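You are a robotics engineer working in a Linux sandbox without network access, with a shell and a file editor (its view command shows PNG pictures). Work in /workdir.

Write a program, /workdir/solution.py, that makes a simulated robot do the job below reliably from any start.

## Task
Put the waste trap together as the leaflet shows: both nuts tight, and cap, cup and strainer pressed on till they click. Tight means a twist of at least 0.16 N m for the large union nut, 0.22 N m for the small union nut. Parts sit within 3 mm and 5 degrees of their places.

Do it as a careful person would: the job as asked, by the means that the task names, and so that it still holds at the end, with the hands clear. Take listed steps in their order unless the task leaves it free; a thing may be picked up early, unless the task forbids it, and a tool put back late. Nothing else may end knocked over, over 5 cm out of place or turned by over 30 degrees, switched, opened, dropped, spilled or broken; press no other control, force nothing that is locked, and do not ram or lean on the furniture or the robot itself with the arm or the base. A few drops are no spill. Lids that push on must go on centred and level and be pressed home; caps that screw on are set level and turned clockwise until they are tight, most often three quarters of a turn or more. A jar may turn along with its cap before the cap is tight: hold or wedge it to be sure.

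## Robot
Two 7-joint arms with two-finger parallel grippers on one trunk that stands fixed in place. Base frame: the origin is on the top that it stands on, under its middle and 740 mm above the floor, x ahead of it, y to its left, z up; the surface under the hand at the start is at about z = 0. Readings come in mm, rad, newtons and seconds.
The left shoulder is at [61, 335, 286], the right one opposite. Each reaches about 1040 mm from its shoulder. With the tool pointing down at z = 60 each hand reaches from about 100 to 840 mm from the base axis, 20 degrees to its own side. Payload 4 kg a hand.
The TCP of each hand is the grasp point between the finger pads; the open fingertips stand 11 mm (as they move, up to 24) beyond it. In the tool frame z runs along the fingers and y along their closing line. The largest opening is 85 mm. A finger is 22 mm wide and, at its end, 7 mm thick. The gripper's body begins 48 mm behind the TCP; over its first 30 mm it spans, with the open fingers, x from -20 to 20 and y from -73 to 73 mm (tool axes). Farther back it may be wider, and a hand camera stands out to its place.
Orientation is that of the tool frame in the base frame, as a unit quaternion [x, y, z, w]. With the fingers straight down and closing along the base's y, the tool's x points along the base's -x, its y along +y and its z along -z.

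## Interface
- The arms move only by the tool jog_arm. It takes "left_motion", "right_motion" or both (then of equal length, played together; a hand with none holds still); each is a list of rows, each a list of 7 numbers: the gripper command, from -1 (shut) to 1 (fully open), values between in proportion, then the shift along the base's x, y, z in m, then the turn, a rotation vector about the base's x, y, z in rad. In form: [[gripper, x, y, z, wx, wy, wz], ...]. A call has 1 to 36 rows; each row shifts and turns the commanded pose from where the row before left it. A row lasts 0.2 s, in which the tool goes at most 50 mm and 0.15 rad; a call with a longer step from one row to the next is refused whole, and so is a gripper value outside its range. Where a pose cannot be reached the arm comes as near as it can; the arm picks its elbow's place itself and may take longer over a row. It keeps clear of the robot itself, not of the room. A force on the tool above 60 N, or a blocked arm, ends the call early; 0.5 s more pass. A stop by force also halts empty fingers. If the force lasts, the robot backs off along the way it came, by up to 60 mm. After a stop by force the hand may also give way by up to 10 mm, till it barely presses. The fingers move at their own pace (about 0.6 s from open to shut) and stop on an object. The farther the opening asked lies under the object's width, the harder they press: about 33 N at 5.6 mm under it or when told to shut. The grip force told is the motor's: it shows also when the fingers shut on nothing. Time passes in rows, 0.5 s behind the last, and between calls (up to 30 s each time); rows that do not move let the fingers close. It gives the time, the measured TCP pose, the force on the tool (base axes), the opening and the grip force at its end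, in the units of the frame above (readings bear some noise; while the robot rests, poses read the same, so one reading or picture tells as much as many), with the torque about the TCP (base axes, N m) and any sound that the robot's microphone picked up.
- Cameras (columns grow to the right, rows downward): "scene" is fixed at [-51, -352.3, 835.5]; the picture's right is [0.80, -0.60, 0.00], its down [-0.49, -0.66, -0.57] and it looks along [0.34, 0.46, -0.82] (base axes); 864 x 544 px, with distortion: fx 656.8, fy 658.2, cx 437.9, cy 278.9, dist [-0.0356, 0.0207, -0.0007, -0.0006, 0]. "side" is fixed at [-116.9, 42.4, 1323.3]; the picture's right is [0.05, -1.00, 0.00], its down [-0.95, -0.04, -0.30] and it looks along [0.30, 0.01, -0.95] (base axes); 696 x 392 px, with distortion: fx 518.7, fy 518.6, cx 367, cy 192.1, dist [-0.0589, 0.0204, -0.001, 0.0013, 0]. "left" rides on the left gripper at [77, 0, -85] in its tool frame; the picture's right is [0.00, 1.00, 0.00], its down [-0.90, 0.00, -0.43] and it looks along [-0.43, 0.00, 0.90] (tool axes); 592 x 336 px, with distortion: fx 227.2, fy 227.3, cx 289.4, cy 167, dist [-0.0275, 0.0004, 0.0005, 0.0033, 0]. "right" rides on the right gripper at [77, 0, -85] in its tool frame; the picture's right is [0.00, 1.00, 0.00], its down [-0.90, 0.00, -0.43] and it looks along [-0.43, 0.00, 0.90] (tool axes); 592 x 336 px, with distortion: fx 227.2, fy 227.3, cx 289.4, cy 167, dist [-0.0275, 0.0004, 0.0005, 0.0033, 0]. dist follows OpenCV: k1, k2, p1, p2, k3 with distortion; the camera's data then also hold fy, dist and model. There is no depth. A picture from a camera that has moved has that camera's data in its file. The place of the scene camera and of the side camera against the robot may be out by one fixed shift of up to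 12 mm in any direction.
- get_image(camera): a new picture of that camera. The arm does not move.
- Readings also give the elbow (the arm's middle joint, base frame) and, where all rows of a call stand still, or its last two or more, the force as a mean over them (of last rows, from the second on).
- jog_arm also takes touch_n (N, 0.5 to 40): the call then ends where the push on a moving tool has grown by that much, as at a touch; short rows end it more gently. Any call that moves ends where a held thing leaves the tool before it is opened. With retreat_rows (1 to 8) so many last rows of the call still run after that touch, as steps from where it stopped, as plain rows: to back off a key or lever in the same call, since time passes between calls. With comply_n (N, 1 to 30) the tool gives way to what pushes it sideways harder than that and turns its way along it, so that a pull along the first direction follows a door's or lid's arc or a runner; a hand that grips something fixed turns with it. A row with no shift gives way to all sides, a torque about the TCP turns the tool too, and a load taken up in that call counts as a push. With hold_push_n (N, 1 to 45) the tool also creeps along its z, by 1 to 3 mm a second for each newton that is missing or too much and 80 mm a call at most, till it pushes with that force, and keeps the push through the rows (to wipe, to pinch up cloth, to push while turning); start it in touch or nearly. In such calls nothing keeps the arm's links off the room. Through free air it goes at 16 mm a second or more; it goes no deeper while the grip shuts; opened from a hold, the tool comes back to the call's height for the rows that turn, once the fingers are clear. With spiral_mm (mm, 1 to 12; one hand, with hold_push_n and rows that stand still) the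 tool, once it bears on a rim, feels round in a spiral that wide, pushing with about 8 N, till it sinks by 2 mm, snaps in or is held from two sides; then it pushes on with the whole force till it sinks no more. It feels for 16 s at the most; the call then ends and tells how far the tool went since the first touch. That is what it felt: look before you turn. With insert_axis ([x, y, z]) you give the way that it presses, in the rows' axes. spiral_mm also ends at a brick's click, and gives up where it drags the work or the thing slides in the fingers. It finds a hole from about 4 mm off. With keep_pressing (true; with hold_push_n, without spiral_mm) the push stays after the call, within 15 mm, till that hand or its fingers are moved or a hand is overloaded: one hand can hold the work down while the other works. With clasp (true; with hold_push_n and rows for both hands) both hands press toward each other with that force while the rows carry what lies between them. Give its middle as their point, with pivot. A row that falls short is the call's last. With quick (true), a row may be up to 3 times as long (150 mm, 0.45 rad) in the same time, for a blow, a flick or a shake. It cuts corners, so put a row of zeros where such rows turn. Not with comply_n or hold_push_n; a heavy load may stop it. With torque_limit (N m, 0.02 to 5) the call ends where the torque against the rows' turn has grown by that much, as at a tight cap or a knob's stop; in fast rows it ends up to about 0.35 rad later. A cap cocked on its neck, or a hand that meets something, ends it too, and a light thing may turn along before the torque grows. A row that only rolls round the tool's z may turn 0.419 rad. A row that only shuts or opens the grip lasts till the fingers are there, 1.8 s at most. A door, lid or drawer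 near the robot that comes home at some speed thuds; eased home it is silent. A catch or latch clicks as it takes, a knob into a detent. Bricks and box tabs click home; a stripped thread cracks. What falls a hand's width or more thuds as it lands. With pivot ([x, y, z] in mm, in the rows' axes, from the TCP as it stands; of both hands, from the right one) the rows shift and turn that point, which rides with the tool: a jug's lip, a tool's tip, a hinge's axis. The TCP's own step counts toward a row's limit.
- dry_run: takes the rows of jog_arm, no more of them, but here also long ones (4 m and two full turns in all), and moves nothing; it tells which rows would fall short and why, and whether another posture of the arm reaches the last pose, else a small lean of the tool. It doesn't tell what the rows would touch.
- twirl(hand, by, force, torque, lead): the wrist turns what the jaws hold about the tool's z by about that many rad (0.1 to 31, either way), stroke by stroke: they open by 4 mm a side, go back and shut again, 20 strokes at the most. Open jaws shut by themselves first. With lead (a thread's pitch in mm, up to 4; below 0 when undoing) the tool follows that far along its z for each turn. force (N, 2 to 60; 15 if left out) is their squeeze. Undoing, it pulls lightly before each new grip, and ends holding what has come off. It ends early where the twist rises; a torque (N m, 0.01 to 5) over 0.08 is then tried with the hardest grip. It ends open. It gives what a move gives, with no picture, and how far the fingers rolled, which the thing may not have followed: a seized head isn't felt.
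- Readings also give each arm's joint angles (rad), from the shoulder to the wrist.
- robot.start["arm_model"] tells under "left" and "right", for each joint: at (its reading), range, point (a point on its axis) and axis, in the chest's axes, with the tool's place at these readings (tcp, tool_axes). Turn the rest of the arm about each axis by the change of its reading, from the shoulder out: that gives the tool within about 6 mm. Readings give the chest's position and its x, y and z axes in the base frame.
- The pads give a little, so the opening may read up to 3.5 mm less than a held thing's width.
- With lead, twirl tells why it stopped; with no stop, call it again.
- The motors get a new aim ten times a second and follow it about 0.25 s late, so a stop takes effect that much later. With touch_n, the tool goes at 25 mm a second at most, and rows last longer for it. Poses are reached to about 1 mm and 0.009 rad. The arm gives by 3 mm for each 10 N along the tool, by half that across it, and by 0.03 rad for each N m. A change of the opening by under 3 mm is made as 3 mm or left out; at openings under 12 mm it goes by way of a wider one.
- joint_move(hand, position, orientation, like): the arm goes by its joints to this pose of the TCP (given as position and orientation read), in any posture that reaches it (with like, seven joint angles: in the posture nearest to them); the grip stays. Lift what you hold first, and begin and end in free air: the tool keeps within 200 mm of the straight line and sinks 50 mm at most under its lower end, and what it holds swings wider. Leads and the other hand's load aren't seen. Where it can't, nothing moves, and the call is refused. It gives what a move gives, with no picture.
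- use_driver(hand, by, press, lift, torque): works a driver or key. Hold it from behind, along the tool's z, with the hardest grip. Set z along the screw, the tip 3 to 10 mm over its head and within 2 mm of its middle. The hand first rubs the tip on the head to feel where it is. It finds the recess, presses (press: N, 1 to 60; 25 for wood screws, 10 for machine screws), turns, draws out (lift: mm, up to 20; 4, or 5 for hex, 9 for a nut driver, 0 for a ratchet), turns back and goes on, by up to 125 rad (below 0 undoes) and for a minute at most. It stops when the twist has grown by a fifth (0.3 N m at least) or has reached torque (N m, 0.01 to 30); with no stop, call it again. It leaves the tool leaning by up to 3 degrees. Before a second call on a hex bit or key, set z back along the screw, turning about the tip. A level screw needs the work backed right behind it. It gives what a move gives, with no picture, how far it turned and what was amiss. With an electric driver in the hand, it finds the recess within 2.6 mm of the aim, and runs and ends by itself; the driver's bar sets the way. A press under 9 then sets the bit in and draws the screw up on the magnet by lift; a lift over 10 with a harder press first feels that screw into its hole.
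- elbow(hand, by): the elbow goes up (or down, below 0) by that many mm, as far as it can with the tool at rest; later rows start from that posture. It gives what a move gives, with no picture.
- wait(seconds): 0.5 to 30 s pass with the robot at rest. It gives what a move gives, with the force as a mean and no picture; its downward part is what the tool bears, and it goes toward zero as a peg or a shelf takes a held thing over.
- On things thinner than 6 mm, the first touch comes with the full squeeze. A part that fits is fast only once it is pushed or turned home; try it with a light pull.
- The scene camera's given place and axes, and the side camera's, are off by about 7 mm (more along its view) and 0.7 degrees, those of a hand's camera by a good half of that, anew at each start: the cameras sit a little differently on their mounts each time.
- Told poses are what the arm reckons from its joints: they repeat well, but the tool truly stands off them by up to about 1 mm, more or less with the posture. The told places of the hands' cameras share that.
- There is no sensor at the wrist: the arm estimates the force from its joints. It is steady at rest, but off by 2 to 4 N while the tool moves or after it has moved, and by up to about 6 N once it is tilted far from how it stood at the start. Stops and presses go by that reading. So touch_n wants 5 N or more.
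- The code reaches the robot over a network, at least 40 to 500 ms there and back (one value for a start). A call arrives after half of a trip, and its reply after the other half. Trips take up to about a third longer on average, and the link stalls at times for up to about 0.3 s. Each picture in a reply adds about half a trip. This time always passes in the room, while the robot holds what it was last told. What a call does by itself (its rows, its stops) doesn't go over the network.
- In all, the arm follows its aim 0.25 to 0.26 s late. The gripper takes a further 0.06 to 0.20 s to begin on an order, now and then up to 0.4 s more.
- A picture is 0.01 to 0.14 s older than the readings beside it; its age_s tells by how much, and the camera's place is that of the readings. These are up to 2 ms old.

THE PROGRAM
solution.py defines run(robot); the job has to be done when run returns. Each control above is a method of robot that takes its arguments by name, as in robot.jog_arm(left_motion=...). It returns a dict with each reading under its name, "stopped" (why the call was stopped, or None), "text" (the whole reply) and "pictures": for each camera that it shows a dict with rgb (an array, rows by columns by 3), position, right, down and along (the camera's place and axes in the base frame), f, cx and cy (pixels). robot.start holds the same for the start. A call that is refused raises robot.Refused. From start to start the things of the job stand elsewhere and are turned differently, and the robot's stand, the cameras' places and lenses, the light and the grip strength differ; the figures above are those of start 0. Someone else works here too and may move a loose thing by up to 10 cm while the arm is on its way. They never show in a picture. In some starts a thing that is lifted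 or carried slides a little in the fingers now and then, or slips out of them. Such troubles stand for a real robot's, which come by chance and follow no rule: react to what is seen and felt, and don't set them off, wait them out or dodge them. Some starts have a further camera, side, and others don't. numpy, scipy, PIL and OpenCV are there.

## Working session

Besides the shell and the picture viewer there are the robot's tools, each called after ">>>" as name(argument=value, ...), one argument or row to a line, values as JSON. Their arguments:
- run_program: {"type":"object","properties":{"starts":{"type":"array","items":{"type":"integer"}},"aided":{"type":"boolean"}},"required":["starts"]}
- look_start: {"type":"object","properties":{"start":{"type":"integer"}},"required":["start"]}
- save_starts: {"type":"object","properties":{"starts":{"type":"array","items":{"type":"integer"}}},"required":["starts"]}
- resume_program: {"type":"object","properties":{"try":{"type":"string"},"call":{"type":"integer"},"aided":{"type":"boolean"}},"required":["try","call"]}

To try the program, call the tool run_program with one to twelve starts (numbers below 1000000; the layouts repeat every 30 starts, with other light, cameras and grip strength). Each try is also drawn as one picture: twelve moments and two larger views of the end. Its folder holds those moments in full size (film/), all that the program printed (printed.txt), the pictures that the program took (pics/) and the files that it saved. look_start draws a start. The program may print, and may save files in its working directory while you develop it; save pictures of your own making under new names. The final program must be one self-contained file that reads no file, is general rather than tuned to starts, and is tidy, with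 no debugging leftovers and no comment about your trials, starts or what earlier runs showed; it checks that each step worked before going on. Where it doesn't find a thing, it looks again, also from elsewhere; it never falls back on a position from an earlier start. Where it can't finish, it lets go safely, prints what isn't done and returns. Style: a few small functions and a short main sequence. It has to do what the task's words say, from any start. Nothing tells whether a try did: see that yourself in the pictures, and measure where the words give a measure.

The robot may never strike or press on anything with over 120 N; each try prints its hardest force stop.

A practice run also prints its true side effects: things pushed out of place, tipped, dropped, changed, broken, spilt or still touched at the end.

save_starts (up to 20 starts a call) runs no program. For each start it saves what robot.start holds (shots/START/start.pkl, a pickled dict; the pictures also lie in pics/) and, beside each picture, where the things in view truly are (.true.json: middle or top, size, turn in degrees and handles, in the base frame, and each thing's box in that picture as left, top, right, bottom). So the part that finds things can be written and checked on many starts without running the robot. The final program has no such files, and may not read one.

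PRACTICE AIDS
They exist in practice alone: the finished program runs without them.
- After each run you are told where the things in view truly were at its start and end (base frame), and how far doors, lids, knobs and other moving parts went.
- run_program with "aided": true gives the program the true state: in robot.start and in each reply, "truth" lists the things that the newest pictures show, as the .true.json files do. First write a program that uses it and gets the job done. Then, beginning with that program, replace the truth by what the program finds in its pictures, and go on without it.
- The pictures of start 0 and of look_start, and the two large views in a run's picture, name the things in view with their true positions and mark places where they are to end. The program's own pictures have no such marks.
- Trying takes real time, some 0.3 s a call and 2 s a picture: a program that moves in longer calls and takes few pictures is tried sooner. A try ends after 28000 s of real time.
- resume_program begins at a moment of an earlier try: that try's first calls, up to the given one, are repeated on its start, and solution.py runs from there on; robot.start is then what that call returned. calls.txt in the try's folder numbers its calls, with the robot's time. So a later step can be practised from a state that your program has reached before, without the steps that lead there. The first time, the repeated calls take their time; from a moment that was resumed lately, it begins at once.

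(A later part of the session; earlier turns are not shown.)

>>> run_program(
  starts=[300,301,302,303,304,305,306,307,308,309,310,311],
)

```text
start 300: the program ran to its end; ended at 955 s after 382 calls; force stops 0; side effects: none; picture: runs/063_start300/film.png
truly, at the start (base frame, mm): bottle trap middle [276.0, 46.0, 61.0], turned 95.0 degrees; tail pipe middle [408.0, 142.0, 51.0], turned 115.0 degrees; hose tail middle [438.0, 7.0, 39.0], turned -130.0 degrees; large sealing ring middle [290.0, 240.0, 13.0], turned -90.0 degrees; small sealing ring middle [402.0, -148.0, 13.0], turned -175.0 degrees; sink gasket middle [255.0, 315.0, 19.0], turned -90.0 degrees; large union nut middle [215.0, 240.0, 22.0], turned -90.0 degrees; small union nut middle [167.0, -90.0, 22.0], turned -18.0 degrees; blanking cap middle [251.0, -172.0, 17.0], turned 20.0 degrees; waste cup middle [401.0, 358.0, 32.0], turned 135.0 degrees; sink strainer middle [318.0, -174.0, 27.0], turned -174.0 degrees; waste trap leaflet middle [565.0, 80.0, 133.0], turned -90.0 degrees; green work board middle [295.0, 80.0, 12.0], turned -90.0 degrees
truly, at the end (base frame, mm): bottle trap middle [276.0, 48.0, 61.0], turned 94.0 degrees; tail pipe middle [281.0, 4.0, 131.0], turned 112.0 degrees; hose tail middle [273.0, 103.0, 127.0], turned -114.0 degrees; large sealing ring middle [281.0, 3.0, 118.0], turned -45.0 degrees; small sealing ring middle [274.0, 103.0, 117.0], turned 178.0 degrees; sink gasket middle [280.0, 3.0, 203.0], turned -106.0 degrees; large union nut middle [281.0, 3.0, 113.0], turned -106.0 degrees; small union nut middle [274.0, 103.0, 112.0], turned 30.0 degrees; blanking cap middle [274.0, 103.0, 160.0], turned 36.0 degrees; waste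 cup middle [281.0, 3.0, 179.0], turned 75.0 degrees; sink strainer middle [281.0, 3.0, 209.0], turned -147.0 degrees; tea towel middle [500.0, 754.0, 19.0], its own corners [[498.0, 874.0, 1.0], [452.0, 782.0, 1.0], [537.0, 627.0, 1.0], [449.0, 702.0, 21.0]], 20% lying open
large sealing ring: it does not show on the trap
The trap is assembled.

start 301: the program ran to its end; ended at 826 s after 322 calls; force stops 0; side effects: none; picture: runs/063_start301/film.png
truly, at the start (base frame, mm): bottle trap middle [257.0, 34.0, 61.0], turned -84.0 degrees; tail pipe middle [398.0, 129.0, 51.0], turned 76.0 degrees; hose tail middle [428.0, -139.0, 47.0], turned -144.0 degrees; large sealing ring middle [313.0, 218.0, 13.0], turned -87.0 degrees; small sealing ring middle [295.0, -229.0, 10.0], turned 3.0 degrees; sink gasket middle [275.0, 291.0, 19.0], turned -87.0 degrees; large union nut middle [238.0, 215.0, 22.0], turned -87.0 degrees; small union nut middle [210.0, -152.0, 22.0], turned 69.0 degrees; blanking cap middle [331.0, -118.0, 17.0], turned 62.0 degrees; waste cup middle [361.0, 328.0, 32.0], turned 105.0 degrees; sink strainer middle [472.0, -221.0, 23.0], turned 0.0 degrees; green work board middle [326.0, 59.0, 12.0], turned -87.0 degrees; waste trap leaflet middle [615.0, 30.0, 133.0], turned -90.0 degrees
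truly, at the end (base frame, mm): bottle trap middle [256.0, 34.0, 61.0], turned -86.0 degrees; tail pipe middle [251.0, 79.0, 131.0], turned 92.0 degrees; hose tail middle [259.0, -21.0, 127.0], turned -112.0 degrees; large sealing ring middle [251.0, 79.0, 118.0], turned -90.0 degrees; small sealing ring middle [259.0, -21.0, 117.0], turned -44.0 degrees; sink gasket middle [252.0, 79.0, 203.0], turned -88.0 degrees; large union nut middle [252.0, 79.0, 113.0], turned -92.0 degrees; small union nut middle [259.0, -21.0, 112.0], turned 72.0 degrees; blanking cap middle [259.0, -21.0, 160.0], turned 71.0 degrees; waste cup middle [252.0, 79.0, 179.0], turned 46.0 degrees; sink strainer middle [252.0, 79.0, 209.0], turned 74.0 degrees; tea towel middle [549.0, 704.0, 19.0], its own corners [[548.0, 824.0, 1.0], [502.0, 732.0, 1.0], [586.0, 577.0, 1.0], [499.0, 652.0, 21.0]], 20% lying open
The trap is assembled.

start 302: the program ran to its end; ended at 768 s after 316 calls; force stops 0; side effects: none; picture: runs/063_start302/film.png
truly, at the start (base frame, mm): bottle trap middle [330.0, 60.0, 61.0], turned -15.0 degrees; tail pipe middle [461.0, 204.0, 51.0], turned -104.0 degrees; hose tail middle [490.0, 142.0, 39.0], turned 10.0 degrees; large sealing ring middle [477.0, 291.0, 12.0], turned 132.0 degrees; small sealing ring middle [242.0, -151.0, 13.0], turned 129.0 degrees; sink gasket middle [305.0, 265.0, 19.0], turned -90.0 degrees; large union nut middle [353.0, -123.0, 22.0], turned -7.0 degrees; small union nut middle [240.0, -85.0, 22.0], turned -168.0 degrees; blanking cap middle [333.0, -197.0, 17.0], turned -136.0 degrees; waste cup middle [405.0, 265.0, 32.0], turned -90.0 degrees; sink strainer middle [473.0, -242.0, 25.0],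 turned -47.0 degrees; green work board middle [345.0, 30.0, 12.0], turned -90.0 degrees; waste trap leaflet middle [615.0, 30.0, 133.0], turned -90.0 degrees
truly, at the end (base frame, mm): bottle trap middle [330.0, 60.0, 61.0], turned -17.0 degrees; tail pipe middle [287.0, 72.0, 131.0], turned -104.0 degrees; hose tail middle [383.0, 43.0, 127.0], turned 9.0 degrees; large sealing ring middle [288.0, 72.0, 118.0], turned 98.0 degrees; small sealing ring middle [382.0, 44.0, 117.0], turned 168.0 degrees; sink gasket middle [287.0, 72.0, 203.0], turned -93.0 degrees; large union nut middle [287.0, 72.0, 113.0], turned 5.0 degrees; small union nut middle [383.0, 43.0, 112.0], turned -146.0 degrees; blanking cap middle [383.0, 43.0, 160.0], turned -118.0 degrees; waste cup middle [287.0, 72.0, 179.0], turned -136.0 degrees; sink strainer middle [287.0, 72.0, 209.0], turned 23.0 degrees; tea towel middle [549.0, 704.0, 19.0], its own corners [[548.0, 824.0, 1.0], [502.0, 732.0, 1.0], [586.0, 577.0, 1.0], [499.0, 652.0, 21.0]], 20% lying open
The trap is assembled.

start 303: the program ran to its end; ended at 948 s after 358 calls; force stops 0; side effects: none; picture: runs/063_start303/film.png
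truly, at the start (base frame, mm): bottle trap middle [224.0, 108.0, 59.0], turned -176.0 degrees; tail pipe middle [399.0, 145.0, 51.0], turned -123.0 degrees; hose tail middle [463.0, -56.0, 34.0], turned -178.0 degrees; large sealing ring middle [251.0, -75.0, 13.0], turned -38.0 degrees; small sealing ring middle [350.0, -141.0, 13.0], turned -33.0 degrees; sink gasket middle [255.0, 315.0, 19.0], turned -90.0 degrees; large union nut middle [215.0, 240.0, 22.0], turned -90.0 degrees; small union nut middle [159.0, -120.0, 20.0], turned 106.0 degrees; blanking cap middle [236.0, -136.0, 17.0], turned -124.0 degrees; waste cup middle [404.0, 320.0, 32.0], turned -113.0 degrees; sink strainer middle [393.0, -219.0, 19.0], turned 95.0 degrees; waste trap leaflet middle [565.0, 5.0, 133.0], turned -90.0 degrees; green work board middle [295.0, 80.0, 12.0], turned -90.0 degrees
truly, at the end (base frame, mm): bottle trap middle [222.0, 112.0, 59.0], turned -179.0 degrees; tail pipe middle [265.0, 114.0, 130.0], turned -110.0 degrees; hose tail middle [165.0, 112.0, 124.0], turned -16.0 degrees; large sealing ring middle [265.0, 114.0, 117.0], turned -21.0 degrees; small sealing ring middle [165.0, 112.0, 114.0], turned -39.0 degrees; sink gasket middle [263.0, 114.0, 202.0], turned -106.0 degrees; large union nut middle [265.0, 114.0, 112.0], turned -106.0 degrees; small union nut middle [165.0, 112.0, 109.0], turned 133.0 degrees; blanking cap middle [164.0, 112.0, 157.0], turned -125.0 degrees; waste cup middle [264.0, 114.0, 178.0], turned -159.0 degrees; sink strainer middle [263.0, 114.0, 208.0], turned 144.0 degrees; tea towel middle [499.0, 754.0, 19.0], its own corners [[497.0, 874.0, 1.0], [452.0, 782.0, 1.0], [536.0, 627.0, 1.0], [449.0, 702.0, 21.0]], 20%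 lying open
small sealing ring: it slipped out of the fingers
The trap is assembled.

start 304: the program ran to its end; ended at 928 s after 347 calls; force stops 0; side effects: none; picture: runs/063_start304/film.png
truly, at the start (base frame, mm): bottle trap middle [223.0, -69.0, 61.0], turned -69.0 degrees; tail pipe middle [363.0, 16.0, 51.0], turned 147.0 degrees; hose tail middle [422.0, -11.0, 47.0], turned 108.0 degrees; large sealing ring middle [304.0, 93.0, 13.0], turned -153.0 degrees; small sealing ring middle [337.0, -338.0, 13.0], turned -18.0 degrees; sink gasket middle [255.0, 165.0, 19.0], turned -90.0 degrees; large union nut middle [156.0, 124.0, 20.0], turned 116.0 degrees; small union nut middle [185.0, -227.0, 22.0], turned 28.0 degrees; blanking cap middle [273.0, -294.0, 17.0], turned 158.0 degrees; waste cup middle [389.0, 185.0, 32.0], turned -52.0 degrees; sink strainer middle [405.0, -328.0, 27.0], turned -167.0 degrees; waste trap leaflet middle [561.0, -58.0, 133.0], turned -90.0 degrees; green work board middle [295.0, -70.0, 12.0], turned -90.0 degrees
truly, at the end (base frame, mm): bottle trap middle [223.0, -68.0, 61.0], turned -69.0 degrees; tail pipe middle [207.0, -26.0, 131.0], turned 161.0 degrees; hose tail middle [242.0, -120.0, 127.0], turned 122.0 degrees; large sealing ring middle [207.0, -27.0, 118.0], turned 180.0 degrees; small sealing ring middle [242.0, -121.0, 118.0], turned 8.0 degrees; sink gasket middle [207.0, -27.0, 203.0], turned -91.0 degrees; large union nut middle [207.0, -27.0, 113.0], turned 91.0 degrees; small union nut middle [242.0, -120.0, 112.0], turned 31.0 degrees; blanking cap middle [242.0, -120.0, 160.0], turned 174.0 degrees; waste cup middle [207.0, -27.0, 179.0], turned -96.0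 degrees; sink strainer middle [207.0, -27.0, 209.0], turned -108.0 degrees; tea towel middle [500.0, 604.0, 19.0], its own corners [[498.0, 724.0, 1.0], [452.0, 632.0, 1.0], [536.0, 477.0, 1.0], [449.0, 552.0, 21.0]], 20% lying open
sink strainer: it does not lie as it was seen
The trap is assembled.

start 305: the program ran to its end; ended at 1359 s after 523 calls; force stops 0; side effects: none; picture: runs/063_start305/film.png
truly, at the start (base frame, mm): bottle trap middle [258.0, 74.0, 61.0], turned -76.0 degrees; tail pipe middle [399.0, -54.0, 51.0], turned -113.0 degrees; hose tail middle [372.0, 154.0, 47.0], turned 143.0 degrees; large sealing ring middle [434.0, 302.0, 10.0], turned -85.0 degrees; small sealing ring middle [284.0, -112.0, 13.0], turned 2.0 degrees; sink gasket middle [255.0, 315.0, 19.0], turned -90.0 degrees; large union nut middle [242.0, 237.0, 22.0], turned 171.0 degrees; small union nut middle [226.0, -127.0, 22.0], turned -21.0 degrees; blanking cap middle [234.0, -216.0, 9.0], turned 1.0 degrees; waste cup middle [361.0, 327.0, 32.0], turned -104.0 degrees; sink strainer middle [362.0, -215.0, 23.0], turned 25.0 degrees; waste trap leaflet middle [565.0, 80.0, 133.0], turned -90.0 degrees; green work board middle [295.0, 80.0, 12.0], turned -90.0 degrees
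truly, at the end (base frame, mm): bottle trap middle [254.0, 77.0, 61.0], turned -79.0 degrees; tail pipe middle [243.0, 120.0, 131.0], turned -81.0 degrees; hose tail middle [263.0, 23.0, 127.0], turned 152.0 degrees; large sealing ring middle [244.0, 120.0, 118.0], turned -145.0 degrees; small sealing ring middle [264.0, 22.0, 117.0], turned -10.0 degrees; sink gasket middle [244.0, 121.0, 203.0], turned -87.0 degrees; large union nut middle [244.0, 121.0, 113.0], turned 171.0 degrees; small union nut middle [264.0, 23.0, 112.0], turned -29.0 degrees; blanking cap middle [264.0, 23.0, 160.0], turned 17.0 degrees; waste cup middle [244.0, 121.0, 179.0], turned -144.0 degrees; sink strainer middle [244.0, 121.0, 209.0], turned 116.0 degrees; tea towel middle [499.0, 754.0, 19.0], its own corners [[497.0, 874.0, 1.0], [452.0, 782.0, 1.0], [536.0, 627.0, 1.0], [449.0, 702.0, 21.0]], 20% lying open
small union nut: it does not lie as it was seen
small union nut: it slipped out of the fingers
small union nut: it holds fast against a light pull
small union nut: it holds fast against a light pull
small union nut: it holds fast against a light pull
small union nut: it holds fast against a light pull
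small union nut: it does not go on
The trap is assembled.

start 306: the program ran to its end; ended at 898 s after 350 calls; force stops 0; side effects: none; picture: runs/063_start306/film.png
truly, at the start (base frame, mm): bottle trap middle [364.0, 100.0, 61.0], turned -178.0 degrees; tail pipe middle [412.0, 210.0, 51.0], turned -89.0 degrees; hose tail middle [459.0, 10.0, 47.0], turned -42.0 degrees; large sealing ring middle [370.0, -55.0, 13.0], turned 29.0 degrees; small sealing ring middle [266.0, -68.0, 13.0], turned 65.0 degrees; sink gasket middle [301.0, 283.0, 19.0], turned -89.0 degrees; large union nut middle [262.0, 207.0, 22.0], turned -89.0 degrees; small union nut middle [207.0, -158.0, 19.0], turned 101.0 degrees; blanking cap middle [314.0, -13.0, 17.0], turned -93.0 degrees; waste cup middle [429.0, 303.0, 32.0], turned -69.0 degrees; sink strainer middle [400.0, -195.0, 27.0], turned 170.0 degrees; green work board middle [345.0, 49.0, 12.0], turned -89.0 degrees; waste trap leaflet middle [616.0, 30.0, 133.0], turned -89.0 degrees
truly, at the end (base frame, mm): bottle trap middle [365.0, 101.0, 61.0], turned -178.0 degrees; tail pipe middle [410.0, 103.0, 131.0], turned -89.0 degrees; hose tail middle [310.0, 100.0, 127.0], turned -30.0 degrees; large sealing ring middle [409.0, 103.0, 118.0], turned 68.0 degrees; small sealing ring middle [310.0, 100.0, 117.0], turned 84.0 degrees; sink gasket middle [409.0, 103.0, 203.0], turned -108.0 degrees; large union nut middle [410.0, 103.0, 113.0], turned -104.0 degrees; small union nut middle [310.0, 100.0, 112.0], turned 140.0 degrees; blanking cap middle [310.0, 100.0, 160.0], turned -78.0 degrees; waste cup middle [410.0, 103.0, 179.0], turned -100.0 degrees; sink strainer middle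 [410.0, 103.0, 209.0], turned -160.0 degrees; tea towel middle [550.0, 704.0, 19.0], its own corners [[548.0, 824.0, 1.0], [502.0, 732.0, 1.0], [587.0, 577.0, 1.0], [499.0, 652.0, 21.0]], 20% lying open
large sealing ring: the fingers did not close on it
The trap is assembled.

start 307: the program ran to its end; ended at 776 s after 315 calls; force stops 0; side effects: none; picture: runs/063_start307/film.png
truly, at the start (base frame, mm): bottle trap middle [346.0, 30.0, 61.0], turned -90.0 degrees; tail pipe middle [448.0, -30.0, 51.0], turned 28.0 degrees; hose tail middle [465.0, 60.0, 47.0], turned 79.0 degrees; large sealing ring middle [483.0, 317.0, 9.0], turned -97.0 degrees; small sealing ring middle [375.0, -124.0, 13.0], turned -18.0 degrees; sink gasket middle [305.0, 265.0, 19.0], turned -90.0 degrees; large union nut middle [211.0, 206.0, 21.0], turned -143.0 degrees; small union nut middle [483.0, -219.0, 20.0], turned 120.0 degrees; blanking cap middle [207.0, -100.0, 14.0], turned 137.0 degrees; waste cup middle [382.0, 294.0, 32.0], turned -15.0 degrees; sink strainer middle [286.0, -168.0, 27.0], turned -96.0 degrees; waste trap leaflet middle [617.0, 30.0, 133.0], turned -90.0 degrees; green work board middle [345.0, 30.0, 12.0], turned -90.0 degrees
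truly, at the end (base frame, mm): bottle trap middle [346.0, 30.0, 61.0], turned -90.0 degrees; tail pipe middle [345.0, 74.0, 131.0], turned 44.0 degrees; hose tail middle [345.0, -25.0, 127.0], turned 78.0 degrees; large sealing ring middle [345.0, 74.0, 118.0], turned -157.0 degrees; small sealing ring middle [345.0, -25.0, 117.0], turned -35.0 degrees; sink gasket middle [345.0, 75.0, 203.0], turned -108.0 degrees; large union nut middle [345.0, 75.0, 113.0], turned 172.0 degrees; small union nut middle [345.0, -25.0, 112.0], turned 79.0 degrees; blanking cap middle [345.0, -25.0, 160.0], turned -141.0 degrees; waste cup middle [345.0, 75.0, 179.0], turned -44.0 degrees; sink strainer middle [345.0, 75.0, 209.0], turned -66.0 degrees; tea towel middle [549.0, 704.0, 19.0], its own corners [[548.0, 824.0, 1.0], [502.0, 732.0, 1.0], [586.0, 577.0, 1.0], [499.0, 652.0, 21.0]], 20% lying open
The trap is assembled.

start 308: the program ran to its end; ended at 800 s after 322 calls; force stops 0; side effects: none; picture: runs/063_start308/film.png
truly, at the start (base frame, mm): bottle trap middle [300.0, 75.0, 61.0], turned 173.0 degrees; tail pipe middle [466.0, 251.0, 51.0], turned 131.0 degrees; hose tail middle [454.0, -22.0, 47.0], turned 46.0 degrees; large sealing ring middle [373.0, 243.0, 13.0], turned -88.0 degrees; small sealing ring middle [339.0, -52.0, 13.0], turned -146.0 degrees; sink gasket middle [303.0, 321.0, 19.0], turned -88.0 degrees; large union nut middle [265.0, 245.0, 22.0], turned -88.0 degrees; small union nut middle [367.0, -114.0, 22.0], turned 102.0 degrees; blanking cap middle [240.0, -127.0, 17.0], turned 37.0 degrees; waste cup middle [394.0, 410.0, 26.0], turned -57.0 degrees; sink strainer middle [412.0, -202.0, 24.0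], turned 57.0 degrees; waste trap leaflet middle [611.0, 60.0, 133.0], turned -89.0 degrees; green work board middle [349.0, 88.0, 12.0], turned -88.0 degrees
truly, at the end (base frame, mm): bottle trap middle [297.0, 80.0, 61.0], turned 170.0 degrees; tail pipe middle [341.0, 73.0, 131.0], turned 114.0 degrees; hose tail middle [243.0, 90.0, 127.0], turned 75.0 degrees; large sealing ring middle [341.0, 73.0, 118.0], turned -117.0 degrees; small sealing ring middle [243.0, 90.0, 117.0], turned -110.0 degrees; sink gasket middle [341.0, 73.0, 203.0], turned -108.0 degrees; large union nut middle [341.0, 73.0, 113.0], turned -104.0 degrees; small union nut middle [243.0, 91.0, 112.0], turned 121.0 degrees; blanking cap middle [243.0, 91.0, 160.0], turned 51.0 degrees; waste cup middle [341.0, 73.0, 179.0], turned -138.0 degrees; sink strainer middle [341.0, 73.0, 209.0], turned 149.0 degrees; tea towel middle [549.0, 754.0, 19.0], its own corners [[547.0, 874.0, 1.0], [502.0, 782.0, 1.0], [586.0, 627.0, 1.0], [499.0, 702.0, 21.0]], 20% lying open
The trap is assembled.

start 309: the program ran to its end; ended at 788 s after 317 calls; force stops 0; side effects: none; picture: runs/063_start309/film.png
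truly, at the start (base frame, mm): bottle trap middle [271.0, 101.0, 61.0], turned 2.0 degrees; tail pipe middle [424.0, 251.0, 51.0], turned 20.0 degrees; hose tail middle [419.0, 112.0, 47.0], turned -177.0 degrees; large sealing ring middle [294.0, 216.0, 13.0], turned 164.0 degrees; small sealing ring middle [265.0, -46.0, 13.0], turned -84.0 degrees; sink gasket middle [255.0, 315.0, 19.0], turned -90.0 degrees; large union nut middle [180.0, 276.0, 22.0], turned -90.0 degrees; small union nut middle [324.0, -68.0, 22.0], turned -83.0 degrees; blanking cap middle [365.0, -165.0, 17.0], turned 13.0 degrees; waste cup middle [365.0, 392.0, 26.0], turned -178.0 degrees; sink strainer middle [295.0, -219.0, 23.0], turned -81.0 degrees; waste trap leaflet middle [565.0, 80.0, 133.0], turned -90.0 degrees; green work board middle [295.0, 80.0, 12.0], turned -90.0 degrees
truly, at the end (base frame, mm): bottle trap middle [271.0, 100.0, 61.0], turned 1.0 degrees; tail pipe middle [226.0, 99.0, 131.0], turned 20.0 degrees; hose tail middle [326.0, 101.0, 127.0], turned -162.0 degrees; large sealing ring middle [226.0, 99.0, 118.0], turned 153.0 degrees; small sealing ring middle [326.0, 101.0, 117.0], turned -97.0 degrees; sink gasket middle [226.0, 98.0, 203.0], turned -90.0 degrees; large union nut middle [226.0, 98.0, 113.0], turned -97.0 degrees; small union nut middle [326.0, 101.0, 112.0], turned -77.0 degrees; blanking cap middle [326.0, 101.0, 160.0], turned 44.0 degrees; waste cup middle [226.0, 98.0, 179.0], turned -19.0 degrees; sink strainer middle [226.0, 98.0, 209.0], turned -64.0 degrees; tea towel middle [499.0, 754.0, 19.0], its own corners [[497.0, 874.0, 1.0], [452.0, 782.0, 1.0], [536.0, 627.0, 1.0], [449.0, 702.0, 21.0]], 20% lying open
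The trap is assembled.

start 310: the program ran to its end; ended at 2235 s after 893 calls; force stops 0; side effects: none; picture: runs/063_start310/film.png
truly, at the start (base frame, mm): bottle trap middle [331.0, -13.0, 61.0], turned -12.0 degrees; tail pipe middle [513.0, 6.0, 42.0], turned -108.0 degrees; hose tail middle [466.0, -164.0, 47.0], turned -145.0 degrees; large sealing ring middle [263.0, 125.0, 13.0], turned -168.0 degrees; small sealing ring middle [221.0, -142.0, 13.0], turned 147.0 degrees; sink gasket middle [305.0, 265.0, 19.0], turned -90.0 degrees; large union nut middle [342.0, 157.0, 22.0], turned 106.0 degrees; small union nut middle [332.0, -263.0, 18.0], turned -173.0 degrees; blanking cap middle [325.0, -183.0, 17.0], turned -99.0 degrees; waste cup middle [457.0, 275.0, 32.0], turned -35.0 degrees; sink strainer middle [485.0, -252.0, 23.0], turned -174.0 degrees; waste trap leaflet middle [615.0, 30.0, 133.0], turned -90.0 degrees; green work board middle [345.0, 30.0, 12.0], turned -90.0 degrees
truly, at the end (base frame, mm): bottle trap middle [331.0, -13.0, 61.0], turned -13.0 degrees; tail pipe middle [286.0, -4.0, 131.0], turned -145.0 degrees; hose tail middle [384.0, -27.0, 127.0], turned -129.0 degrees; large sealing ring middle [286.0, -4.0, 117.0], turned 170.0 degrees; small sealing ring middle [385.0, -27.0, 117.0], turned -175.0 degrees; sink gasket middle [372.0, 646.0, 3.0], turned 99.0 degrees; large union nut middle [287.0, -4.0, 112.0], turned 56.0 degrees; small union nut middle [384.0, -27.0, 112.0], turned -96.0 degrees; blanking cap middle [384.0, -27.0, 160.0], turned -85.0 degrees; waste cup middle [287.0, -4.0, 179.0], turned -95.0 degrees; sink strainer middle [716.0, -221.0, 18.0], turned -154.0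 degrees; tea towel middle [549.0, 704.0, 19.0], its own corners [[548.0, 824.0, 1.0], [502.0, 732.0, 1.0], [586.0, 577.0, 1.0], [499.0, 652.0, 21.0]], 20% lying open
sink strainer: it slipped out of the fingers
sink strainer: it is nowhere to be seen
sink strainer: it does not show on the trap
waste cup: the hand cannot get over it
waste cup: it is nowhere to be seen
waste cup: it is nowhere to be seen
sink gasket: it is nowhere to be seen
sink gasket: it is nowhere to be seen
sink gasket: it is nowhere to be seen
sink gasket: it is nowhere to be seen
sink gasket: it is nowhere to be seen
sink gasket: it is nowhere to be seen
sink gasket: it is nowhere to be seen
sink gasket: it is nowhere to be seen
sink gasket: it is nowhere to be seen
sink gasket: it is nowhere to be seen
Not done: sink gasket, sink strainer

start 311: the program ran to its end; ended at 980 s after 344 calls; force stops 0; side effects: none; picture: runs/063_start311/film.png
truly, at the start (base frame, mm): bottle trap middle [369.0, 38.0, 61.0], turned -78.0 degrees; tail pipe middle [507.0, 239.0, 40.0], turned -115.0 degrees; hose tail middle [507.0, -145.0, 31.0], turned -132.0 degrees; large sealing ring middle [340.0, 190.0, 13.0], turned -90.0 degrees; small sealing ring middle [245.0, -100.0, 13.0], turned 4.0 degrees; sink gasket middle [305.0, 265.0, 19.0], turned -90.0 degrees; large union nut middle [265.0, 190.0, 22.0], turned -90.0 degrees; small union nut middle [202.0, -166.0, 18.0], turned 79.0 degrees; blanking cap middle [335.0, -173.0, 17.0], turned 140.0 degrees; waste cup middle [389.0, 279.0, 32.0], turned 77.0 degrees; sink strainer middle [316.0, -264.0, 23.0], turned 102.0 degrees; waste trap leaflet middle [615.0, 30.0, 133.0], turned -90.0 degrees; green work board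 middle [345.0, 30.0, 12.0], turned -90.0 degrees
truly, at the end (base frame, mm): bottle trap middle [367.0, 38.0, 61.0], turned -81.0 degrees; tail pipe middle [358.0, 82.0, 131.0], turned -99.0 degrees; hose tail middle [375.0, -17.0, 127.0], turned -122.0 degrees; large sealing ring middle [358.0, 82.0, 118.0], turned -121.0 degrees; small sealing ring middle [374.0, -17.0, 117.0], turned 12.0 degrees; sink gasket middle [359.0, 82.0, 203.0], turned -106.0 degrees; large union nut middle [359.0, 82.0, 113.0], turned -108.0 degrees; small union nut middle [375.0, -17.0, 112.0], turned 109.0 degrees; blanking cap middle [375.0, -17.0, 160.0], turned 154.0 degrees; waste cup middle [359.0, 82.0, 179.0], turned 57.0 degrees; sink strainer middle [359.0, 82.0, 209.0], turned -156.0 degrees; tea towel middle [550.0, 704.0, 19.0], its own corners [[548.0, 824.0, 1.0], [502.0, 732.0, 1.0], [587.0, 577.0, 1.0], [499.0, 652.0, 21.0]], 20% lying open
waste cup: it does not lie as it was seen
The trap is assembled.
```

View /workdir/runs/063_start310/film.png

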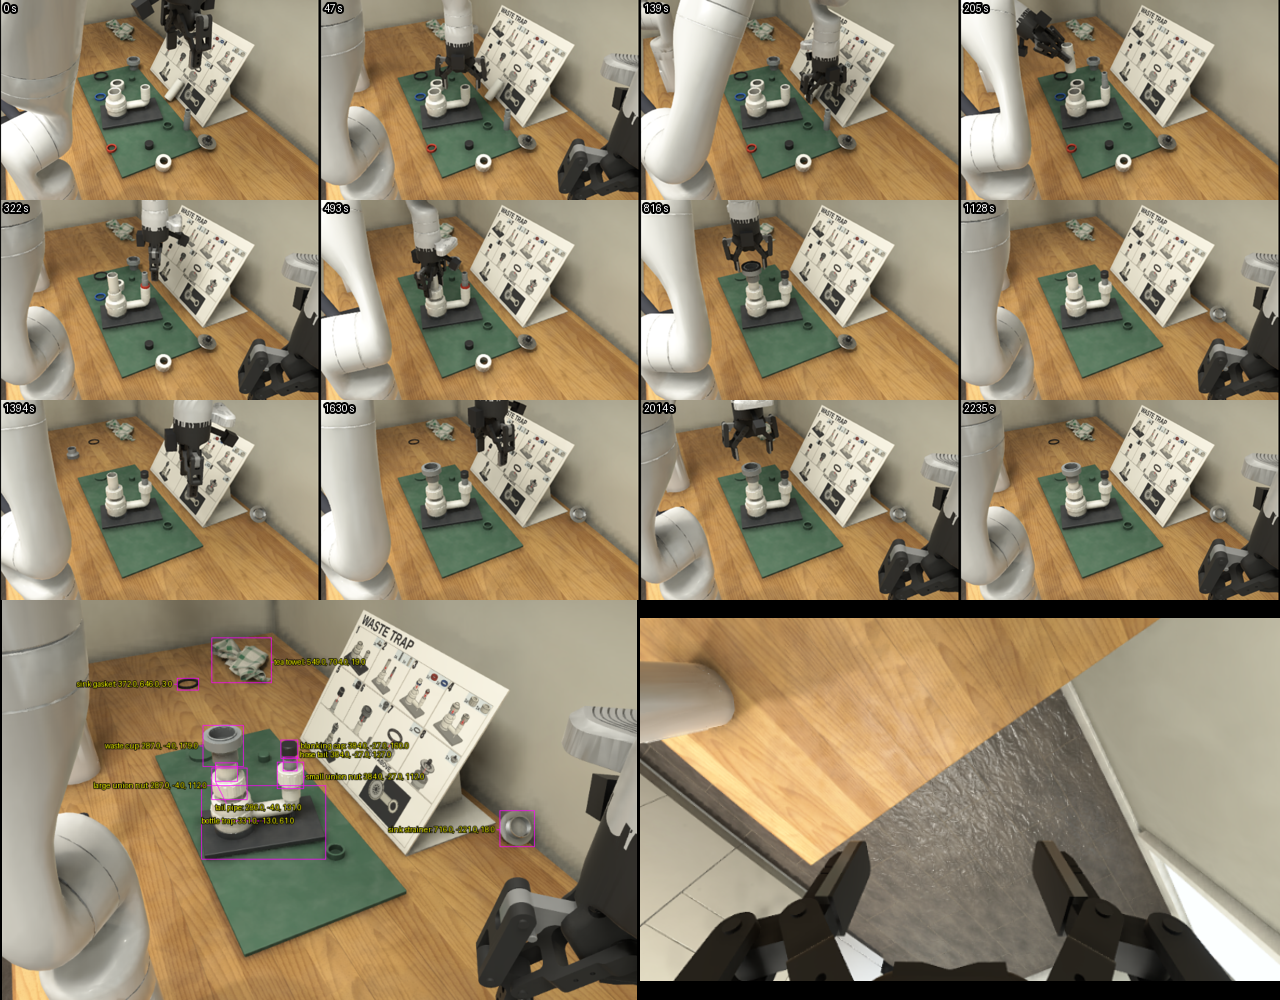

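```bash
cd /workdir; ls runs/063_start310 | head -20; wc -l runs/063_start310/calls.txt; sed -n 300,420p runs/063_start310/calls.txt | cut -c1-170; ls runs/063_start310/pics | wc -l
```

```text
calls.txt
film
film.png
pics
printed.txt
solution.py
893 runs/063_start310/calls.txt
300 832.3 s jog_arm
301 832.7 s get_image
302 838.4 s jog_arm
303 838.7 s get_image
304 842.6 s jog_arm
305 843.0 s get_image
306 847.1 s jog_arm
307 847.4 s get_image
308 851.0 s jog_arm
309 852.4 s jog_arm
310 854.5 s jog_arm
311 856.4 s jog_arm
312 857.8 s jog_arm
313 859.8 s jog_arm
314 861.7 s jog_arm
315 865.0 s joint_move
316 867.5 s jog_arm
317 867.8 s get_image
318 872.3 s jog_arm
319 872.6 s get_image
320 875.7 s jog_arm
321 876.1 s get_image
322 883.5 s jog_arm
323 883.8 s get_image
324 886.6 s jog_arm
325 887.0 s get_image
326 892.4 s jog_arm
327 892.7 s get_image
328 899.7 s jog_arm
329 900.0 s get_image
330 903.1 s jog_arm
331 903.5 s get_image
332 906.9 s jog_arm
333 907.2 s get_image
334 910.9 s jog_arm
335 911.2 s get_image
336 913.7 s jog_arm
337 914.0 s get_image
338 917.2 s jog_arm
339 917.6 s get_image
340 922.6 s jog_arm
341 927.1 s jog_arm
342 927.5 s get_image
343 930.5 s jog_arm
344 930.9 s get_image
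345 934.2 s jog_arm
346 934.6 s get_image
347 938.2 s jog_arm
348 938.5 s get_image
349 941.0 s jog_arm
350 941.3 s get_image
351 944.6 s jog_arm
352 944.9 s get_image
353 954.3 s jog_arm
354 956.3 s jog_arm
355 960.5 s jog_arm
356 960.9 s get_image
357 963.1 s jog_arm
358 963.4 s get_image
359 968.6 s jog_arm
360 969.0 s get_image
361 971.5 s jog_arm
362 973.5 s jog_arm
363 976.3 s jog_arm
364 979.1 s jog_arm
365 981.0 s jog_arm
366 982.1 s jog_arm
367 983.5 s jog_arm
368 983.8 s get_image
369 988.9 s jog_arm
370 989.3 s get_image
371 996.9 s jog_arm
372 997.2 s get_image
373 1000.3 s jog_arm
374 1002.5 s jog_arm
375 1004.0 s jog_arm
376 1007.7 s joint_move
377 1010.7 s jog_arm
378 1011.1 s get_image
379 1015.7 s jog_arm
380 1016.0 s get_image
381 1020.5 s jog_arm
382 1020.8 s get_image
383 1025.8 s jog_arm
384 1026.2 s get_image
385 1031.3 s jog_arm
386 1031.7 s get_image
387 1036.5 s jog_arm
388 1036.9 s get_image
389 1045.7 s jog_arm
390 1046.1 s get_image
391 1052.7 s jog_arm
392 1053.1 s get_image
393 1057.8 s jog_arm
394 1058.1 s get_image
395 1070.0 s jog_arm
396 1070.4 s get_image
397 1075.6 s jog_arm
398 1075.9 s get_image
399 1079.9 s jog_arm
400 1080.2 s get_image
401 1085.9 s jog_arm
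402 1086.2 s get_image
403 1094.1 s jog_arm
404 1094.5 s get_image
405 1104.4 s jog_arm
406 1104.7 s get_image
407 1108.0 s jog_arm
408 1108.4 s get_image
409 1111.7 s jog_arm
410 1112.1 s get_image
411 1115.6 s jog_arm
412 1115.9 s get_image
413 1118.4 s jog_arm
414 1118.8 s get_image
415 1122.0 s jog_arm
416 1122.3 s get_image
417 1127.5 s jog_arm
418 1132.2 s jog_arm
419 1132.5 s get_image
420 1135.6 s jog_arm
688
```

```bash
cd /workdir; ls runs/063_start310/pics | sed -n '250,262p'; ls runs/063_start310/film; cat > mont.py <<'E'
import sys,glob,cv2,numpy as np
run=sys.argv[1]; ims=[]
for n in sys.argv[2:]:
    f=glob.glob(f'runs/{run}/pics/{int(n):03d}_*.png')+glob.glob(f'runs/{run}/pics/{int(n):03d}_*.jpg')
    im=cv2.imread(f[0]); im=cv2.resize(im,(444,252)); cv2.putText(im,n,(4,18),0,0.6,(0,255,255),2); ims.append(im)
while len(ims)%3: ims.append(0*ims[0])
cv2.imwrite('v/a.png',np.vstack([np.hstack(ims[i:i+3]) for i in range(0,len(ims),3)]))
E
grep -n get_image runs/063_start310/calls.txt | awk '{print NR, $0}' | sed -n '100,150p' | tr '\n' ';'
```

```text
436_left.png
438_left.json
438_left.png
440_left.json
440_left.png
443_left.json
443_left.png
445_left.json
445_left.png
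447_left.json
447_left.png
449_left.json
449_left.png
00_0s.png
01_47s.png
02_139s.png
03_205s.png
04_322s.png
05_493s.png
06_816s.png
07_1128s.png
08_1394s.png
09_1630s.png
10_2014s.png
11_2235s.png
100 335:335 911.2 s get_image;101 337:337 914.0 s get_image;102 339:339 917.6 s get_image;103 342:342 927.5 s get_image;104 344:344 930.9 s get_image;105 346:346 934.6 s get_image;106 348:348 938.5 s get_image;107 350:350 941.3 s get_image;108 352:352 944.9 s get_image;109 356:356 960.9 s get_image;110 358:358 963.4 s get_image;111 360:360 969.0 s get_image;112 368:368 983.8 s get_image;113 370:370 989.3 s get_image;114 372:372 997.2 s get_image;115 378:378 1011.1 s get_image;116 380:380 1016.0 s get_image;117 382:382 1020.8 s get_image;118 384:384 1026.2 s get_image;119 386:386 1031.7 s get_image;120 388:388 1036.9 s get_image;121 390:390 1046.1 s get_image;122 392:392 1053.1 s get_image;123 394:394 1058.1 s get_image;124 396:396 1070.4 s get_image;125 398:398 1075.9 s get_image;126 400:400 1080.2 s get_image;127 402:402 1086.2 s get_image;128 404:404 1094.5 s get_image;129 406:406 1104.7 s get_image;130 408:408 1108.4 s get_image;131 410:410 1112.1 s get_image;132 412:412 1115.9 s get_image;133 414:414 1118.8 s get_image;134 416:416 1122.3 s get_image;135 419:419 1132.5 s get_image;136 421:421 1135.9 s get_image;137 423:423 1139.5 s get_image;138 425:425 1143.3 s get_image;139 427:427 1146.0 s get_image;140 429:429 1149.5 s get_image;141 433:433 1171.4 s get_image;142 435:435 1175.6 s get_image;143 437:437 1181.1 s get_image;144 439:439 1185.8 s get_image;145 441:441 1191.4 s get_image;146 443:443 1196.4 s get_image;147 446:446 1206.6 s get_image;148 448:448 1210.8 s get_image;149 450:450 1216.2 s get_image;150 452:452 1222.6 s get_image;
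```

```bash
cd /workdir; python mont.py 063_start310 304 306 316 355 357 359 367 369 371 377 379 381; grep -n -v get_image runs/063_start305/calls.txt | grep -E 'twirl|joint' | tr '\n' ';'
```

```text
1:1 3.8 s joint_move;2:2 7.3 s joint_move;24:24 51.9 s joint_move;171:171 458.4 s twirl;398:398 1123.0 s twirl;Traceback (most recent call last):
  File "/workdir/mont.py", line 5, in <module>
    im=cv2.imread(f[0]); im=cv2.resize(im,(444,252)); cv2.putText(im,n,(4,18),0,0.6,(0,255,255),2); ims.append(im)
                  ~^^^
IndexError: list index out of range
```

View /workdir/v/a.png

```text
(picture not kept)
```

View /workdir/runs/063_start305/film.png

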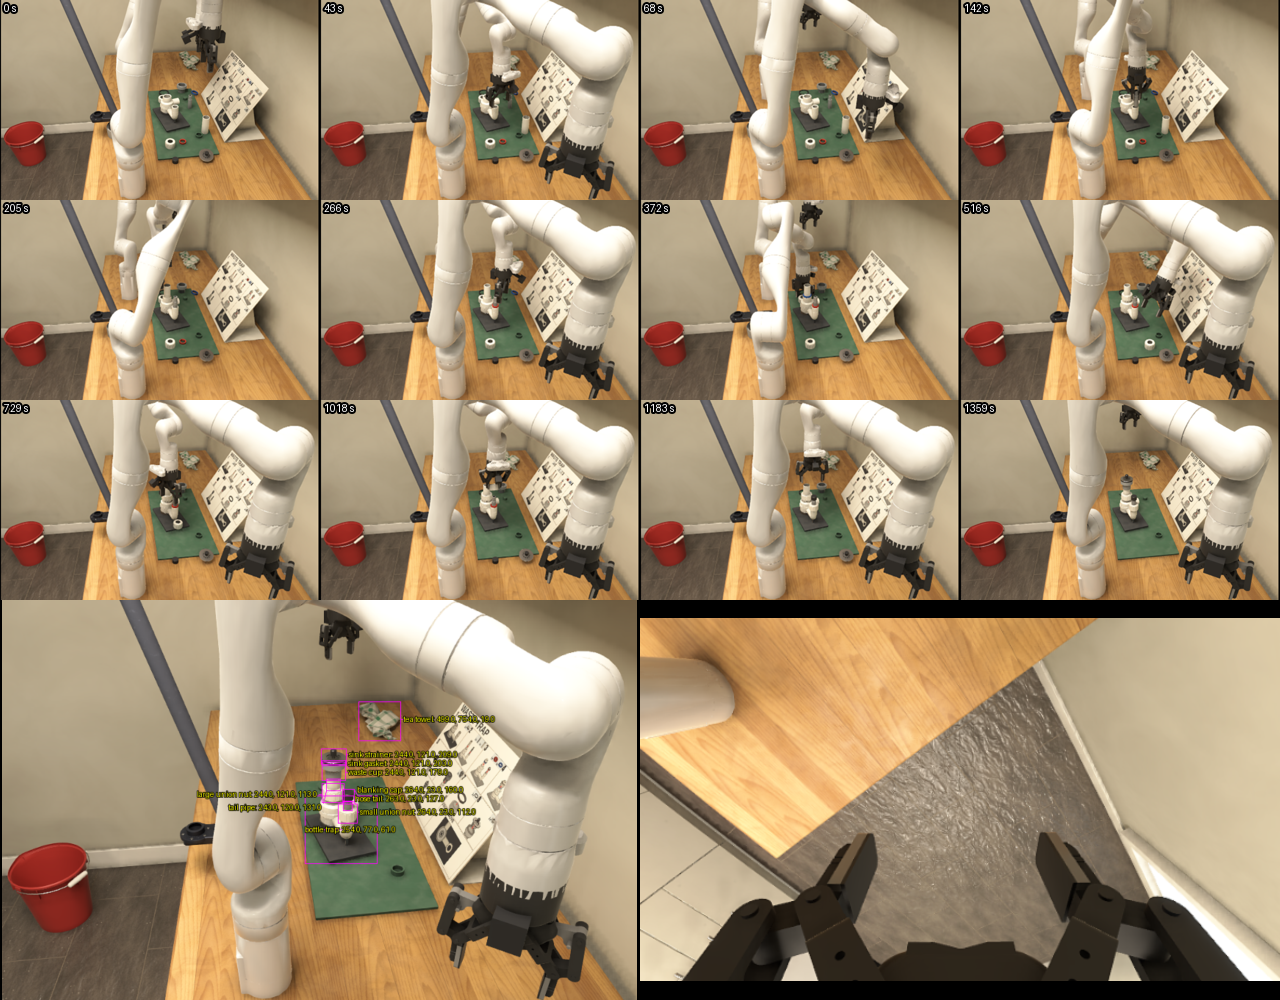

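```bash
cd /workdir; ls runs/063_start310/pics | grep png | sed -n '84,125p' | tr '\n' ' '; ls runs/063_start305/pics | grep png | sed -n '55,150p' | tr '\n' ' '; sed -n 180,400p runs/063_start305/calls.txt | awk '{printf "%s:%s:%s ", $1,$2,substr($4,1,1)}'
```

```text
309_left.png 313_right.png 315_right.png 317_right.png 323_right.png 339_right.png 341_right.png 343_right.png 345_right.png 347_right.png 349_right.png 360_right.png 362_right.png 364_right.png 366_right.png 368_right.png 370_right.png 372_right.png 374_right.png 377_right.png 379_right.png 381_right.png 383_right.png 386_left.png 388_left.png 390_left.png 392_left.png 394_left.png 396_left.png 401_left.png 403_left.png 405_left.png 413_left.png 415_left.png 417_left.png 424_left.png 426_left.png 428_left.png 430_left.png 432_left.png 434_left.png 436_left.png 182_left.png 186_right.png 188_right.png 190_right.png 196_right.png 211_right.png 213_right.png 215_right.png 219_left.png 221_left.png 225_left.png 227_left.png 229_left.png 231_left.png 234_left.png 236_left.png 238_left.png 240_left.png 242_left.png 252_left.png 254_left.png 256_left.png 258_left.png 260_left.png 263_left.png 265_left.png 267_left.png 269_left.png 272_left.png 274_left.png 276_left.png 285_left.png 288_left.png 290_left.png 292_left.png 294_left.png 296_left.png 298_left.png 300_left.png 302_left.png 305_left.png 307_left.png 309_left.png 318_left.png 320_left.png 323_left.png 325_left.png 327_left.png 329_left.png 331_left.png 333_left.png 335_left.png 337_left.png 340_left.png 342_left.png 351_left.png 353_left.png 355_left.png 357_left.png 360_left.png 362_left.png 364_left.png 366_left.png 368_left.png 371_left.png 373_left.png 375_left.png 385_left.png 387_left.png 389_left.png 392_left.png 394_left.png 396_left.png 398_left.png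 400_left.png 402_left.png 405_left.png 407_left.png 409_left.png 415_left.png 417_left.png 429_left.png 431_left.png 433_left.png 438_left.png 453_left.png 455_left.png 457_left.png 459_left.png 461_left.png 463_left.png 468_left.png 482_left.png 484_left.png 486_left.png 488_left.png 180:473.6:j 181:473.8:g 182:481.4:j 183:488.1:j 184:488.3:g 185:493.3:j 186:493.4:g 187:495.0:j 188:496.8:j 189:498.9:j 190:499.1:g 191:502.7:j 192:502.8:g 193:506.4:j 194:506.5:g 195:513.1:j 196:513.2:g 197:515.8:j 198:516.0:g 199:522.8:j 200:522.9:g 201:534.0:j 202:534.1:g 203:538.3:j 204:538.5:g 205:540.9:j 206:541.0:g 207:542.0:j 208:545.1:j 209:546.9:j 210:548.7:j 211:551.3:j 212:552.4:j 213:554.2:j 214:556.3:j 215:556.4:g 216:559.7:j 217:559.8:g 218:564.0:j 219:564.1:g 220:567.3:j 221:567.5:g 222:572.5:j 223:572.6:g 224:575.4:j 225:575.5:g 226:579.3:j 227:579.5:g 228:586.3:j 229:586.5:g 230:589.2:j 231:589.4:g 232:607.8:j 233:608.0:g 234:613.0:j 235:613.2:g 236:619.6:j 237:619.8:g 238:622.8:j 239:624.5:j 240:626.7:j 241:627.7:j 242:629.8:j 243:630.6:j 244:632.7:j 245:637.2:j 246:637.3:g 247:641.9:j 248:642.1:g 249:645.6:j 250:645.8:g 251:649.5:j 252:649.6:g 253:654.2:j 254:654.3:g 255:659.3:j 256:659.4:g 257:666.4:j 258:666.6:g 259:671.1:j 260:671.3:g 261:675.0:j 262:675.2:g 263:690.5:j 264:690.7:g 265:695.7:j 266:695.9:g 267:702.6:j 268:702.7:g 269:705.8:j 270:707.0:j 271:709.2:j 272:710.2:j 273:712.3:j 274:713.1:j 275:715.2:j 276:720.5:j 277:720.7:g 278:724.5:j 279:724.6:g 280:728.8:j 281:728.9:g 282:731.6:j 283:731.7:g 284:733.7:j 285:733.9:g 286:738.8:j 287:739.0:g 288:742.1:j 289:742.3:g 290:747.2:j 291:747.4:g 292:751.0:j 293:751.1:g 294:765.8:j 295:765.9:g 296:771.8:j 297:771.9:g 298:778.0:j 299:778.2:g 300:781.2:j 301:782.8:j 302:785.0:j 303:786.0:j 304:787.9:j 305:788.7:j 306:790.5:j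 307:795.1:j 308:795.3:g 309:800.8:j 310:800.9:g 311:805.1:j 312:805.3:g 313:809.2:j 314:809.3:g 315:814.0:j 316:814.1:g 317:819.1:j 318:819.3:g 319:822.5:j 320:822.6:g 321:828.9:j 322:829.1:g 323:833.5:j 324:833.6:g 325:866.8:j 326:866.9:g 327:872.0:j 328:872.2:g 329:880.8:j 330:880.9:g 331:882.0:j 332:885.1:j 333:886.8:j 334:889.0:j 335:890.0:j 336:892.1:j 337:892.9:j 338:895.0:j 339:898.7:j 340:898.9:g 341:903.6:j 342:903.7:g 343:908.7:j 344:908.8:g 345:912.7:j 346:912.9:g 347:914.9:j 348:915.1:g 349:920.1:j 350:920.2:g 351:922.8:j 352:922.9:g 353:928.0:j 354:928.1:g 355:937.5:j 356:937.7:g 357:966.9:j 358:967.0:g 359:971.6:j 360:971.7:g 361:979.8:j 362:979.9:g 363:983.6:j 364:984.5:j 365:986.0:j 366:987.9:j 367:990.3:j 368:990.4:g 369:992.1:j 370:992.3:g 371:995.7:j 372:998.6:j 373:1015.9:j 374:1017.0:j 375:1018.2:j 376:1021.6:j 377:1023.9:j 378:1024.9:j 379:1027.0:j 380:1030.1:j 381:1030.3:g 382:1033.9:j 383:1034.0:g 384:1037.1:j 385:1037.3:g 386:1040.5:j 387:1042.3:j 388:1044.2:j 389:1046.8:j 390:1046.9:g 391:1051.4:j 392:1054.9:j 393:1056.1:j 394:1058.2:j 395:1059.7:j 396:1060.6:j 397:1064.0:j 398:1123.0:t 399:1124.8:j 400:1126.2:j 
```

```bash
cd /workdir; python mont.py 063_start310 317 323 349 401 403 405 413 415 417 424 426 428; cp v/a.png v/b.png; python mont.py 063_start305 272 274 276 285 305 307 309 318 342 351 375 385
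```

```text
(no output)
```

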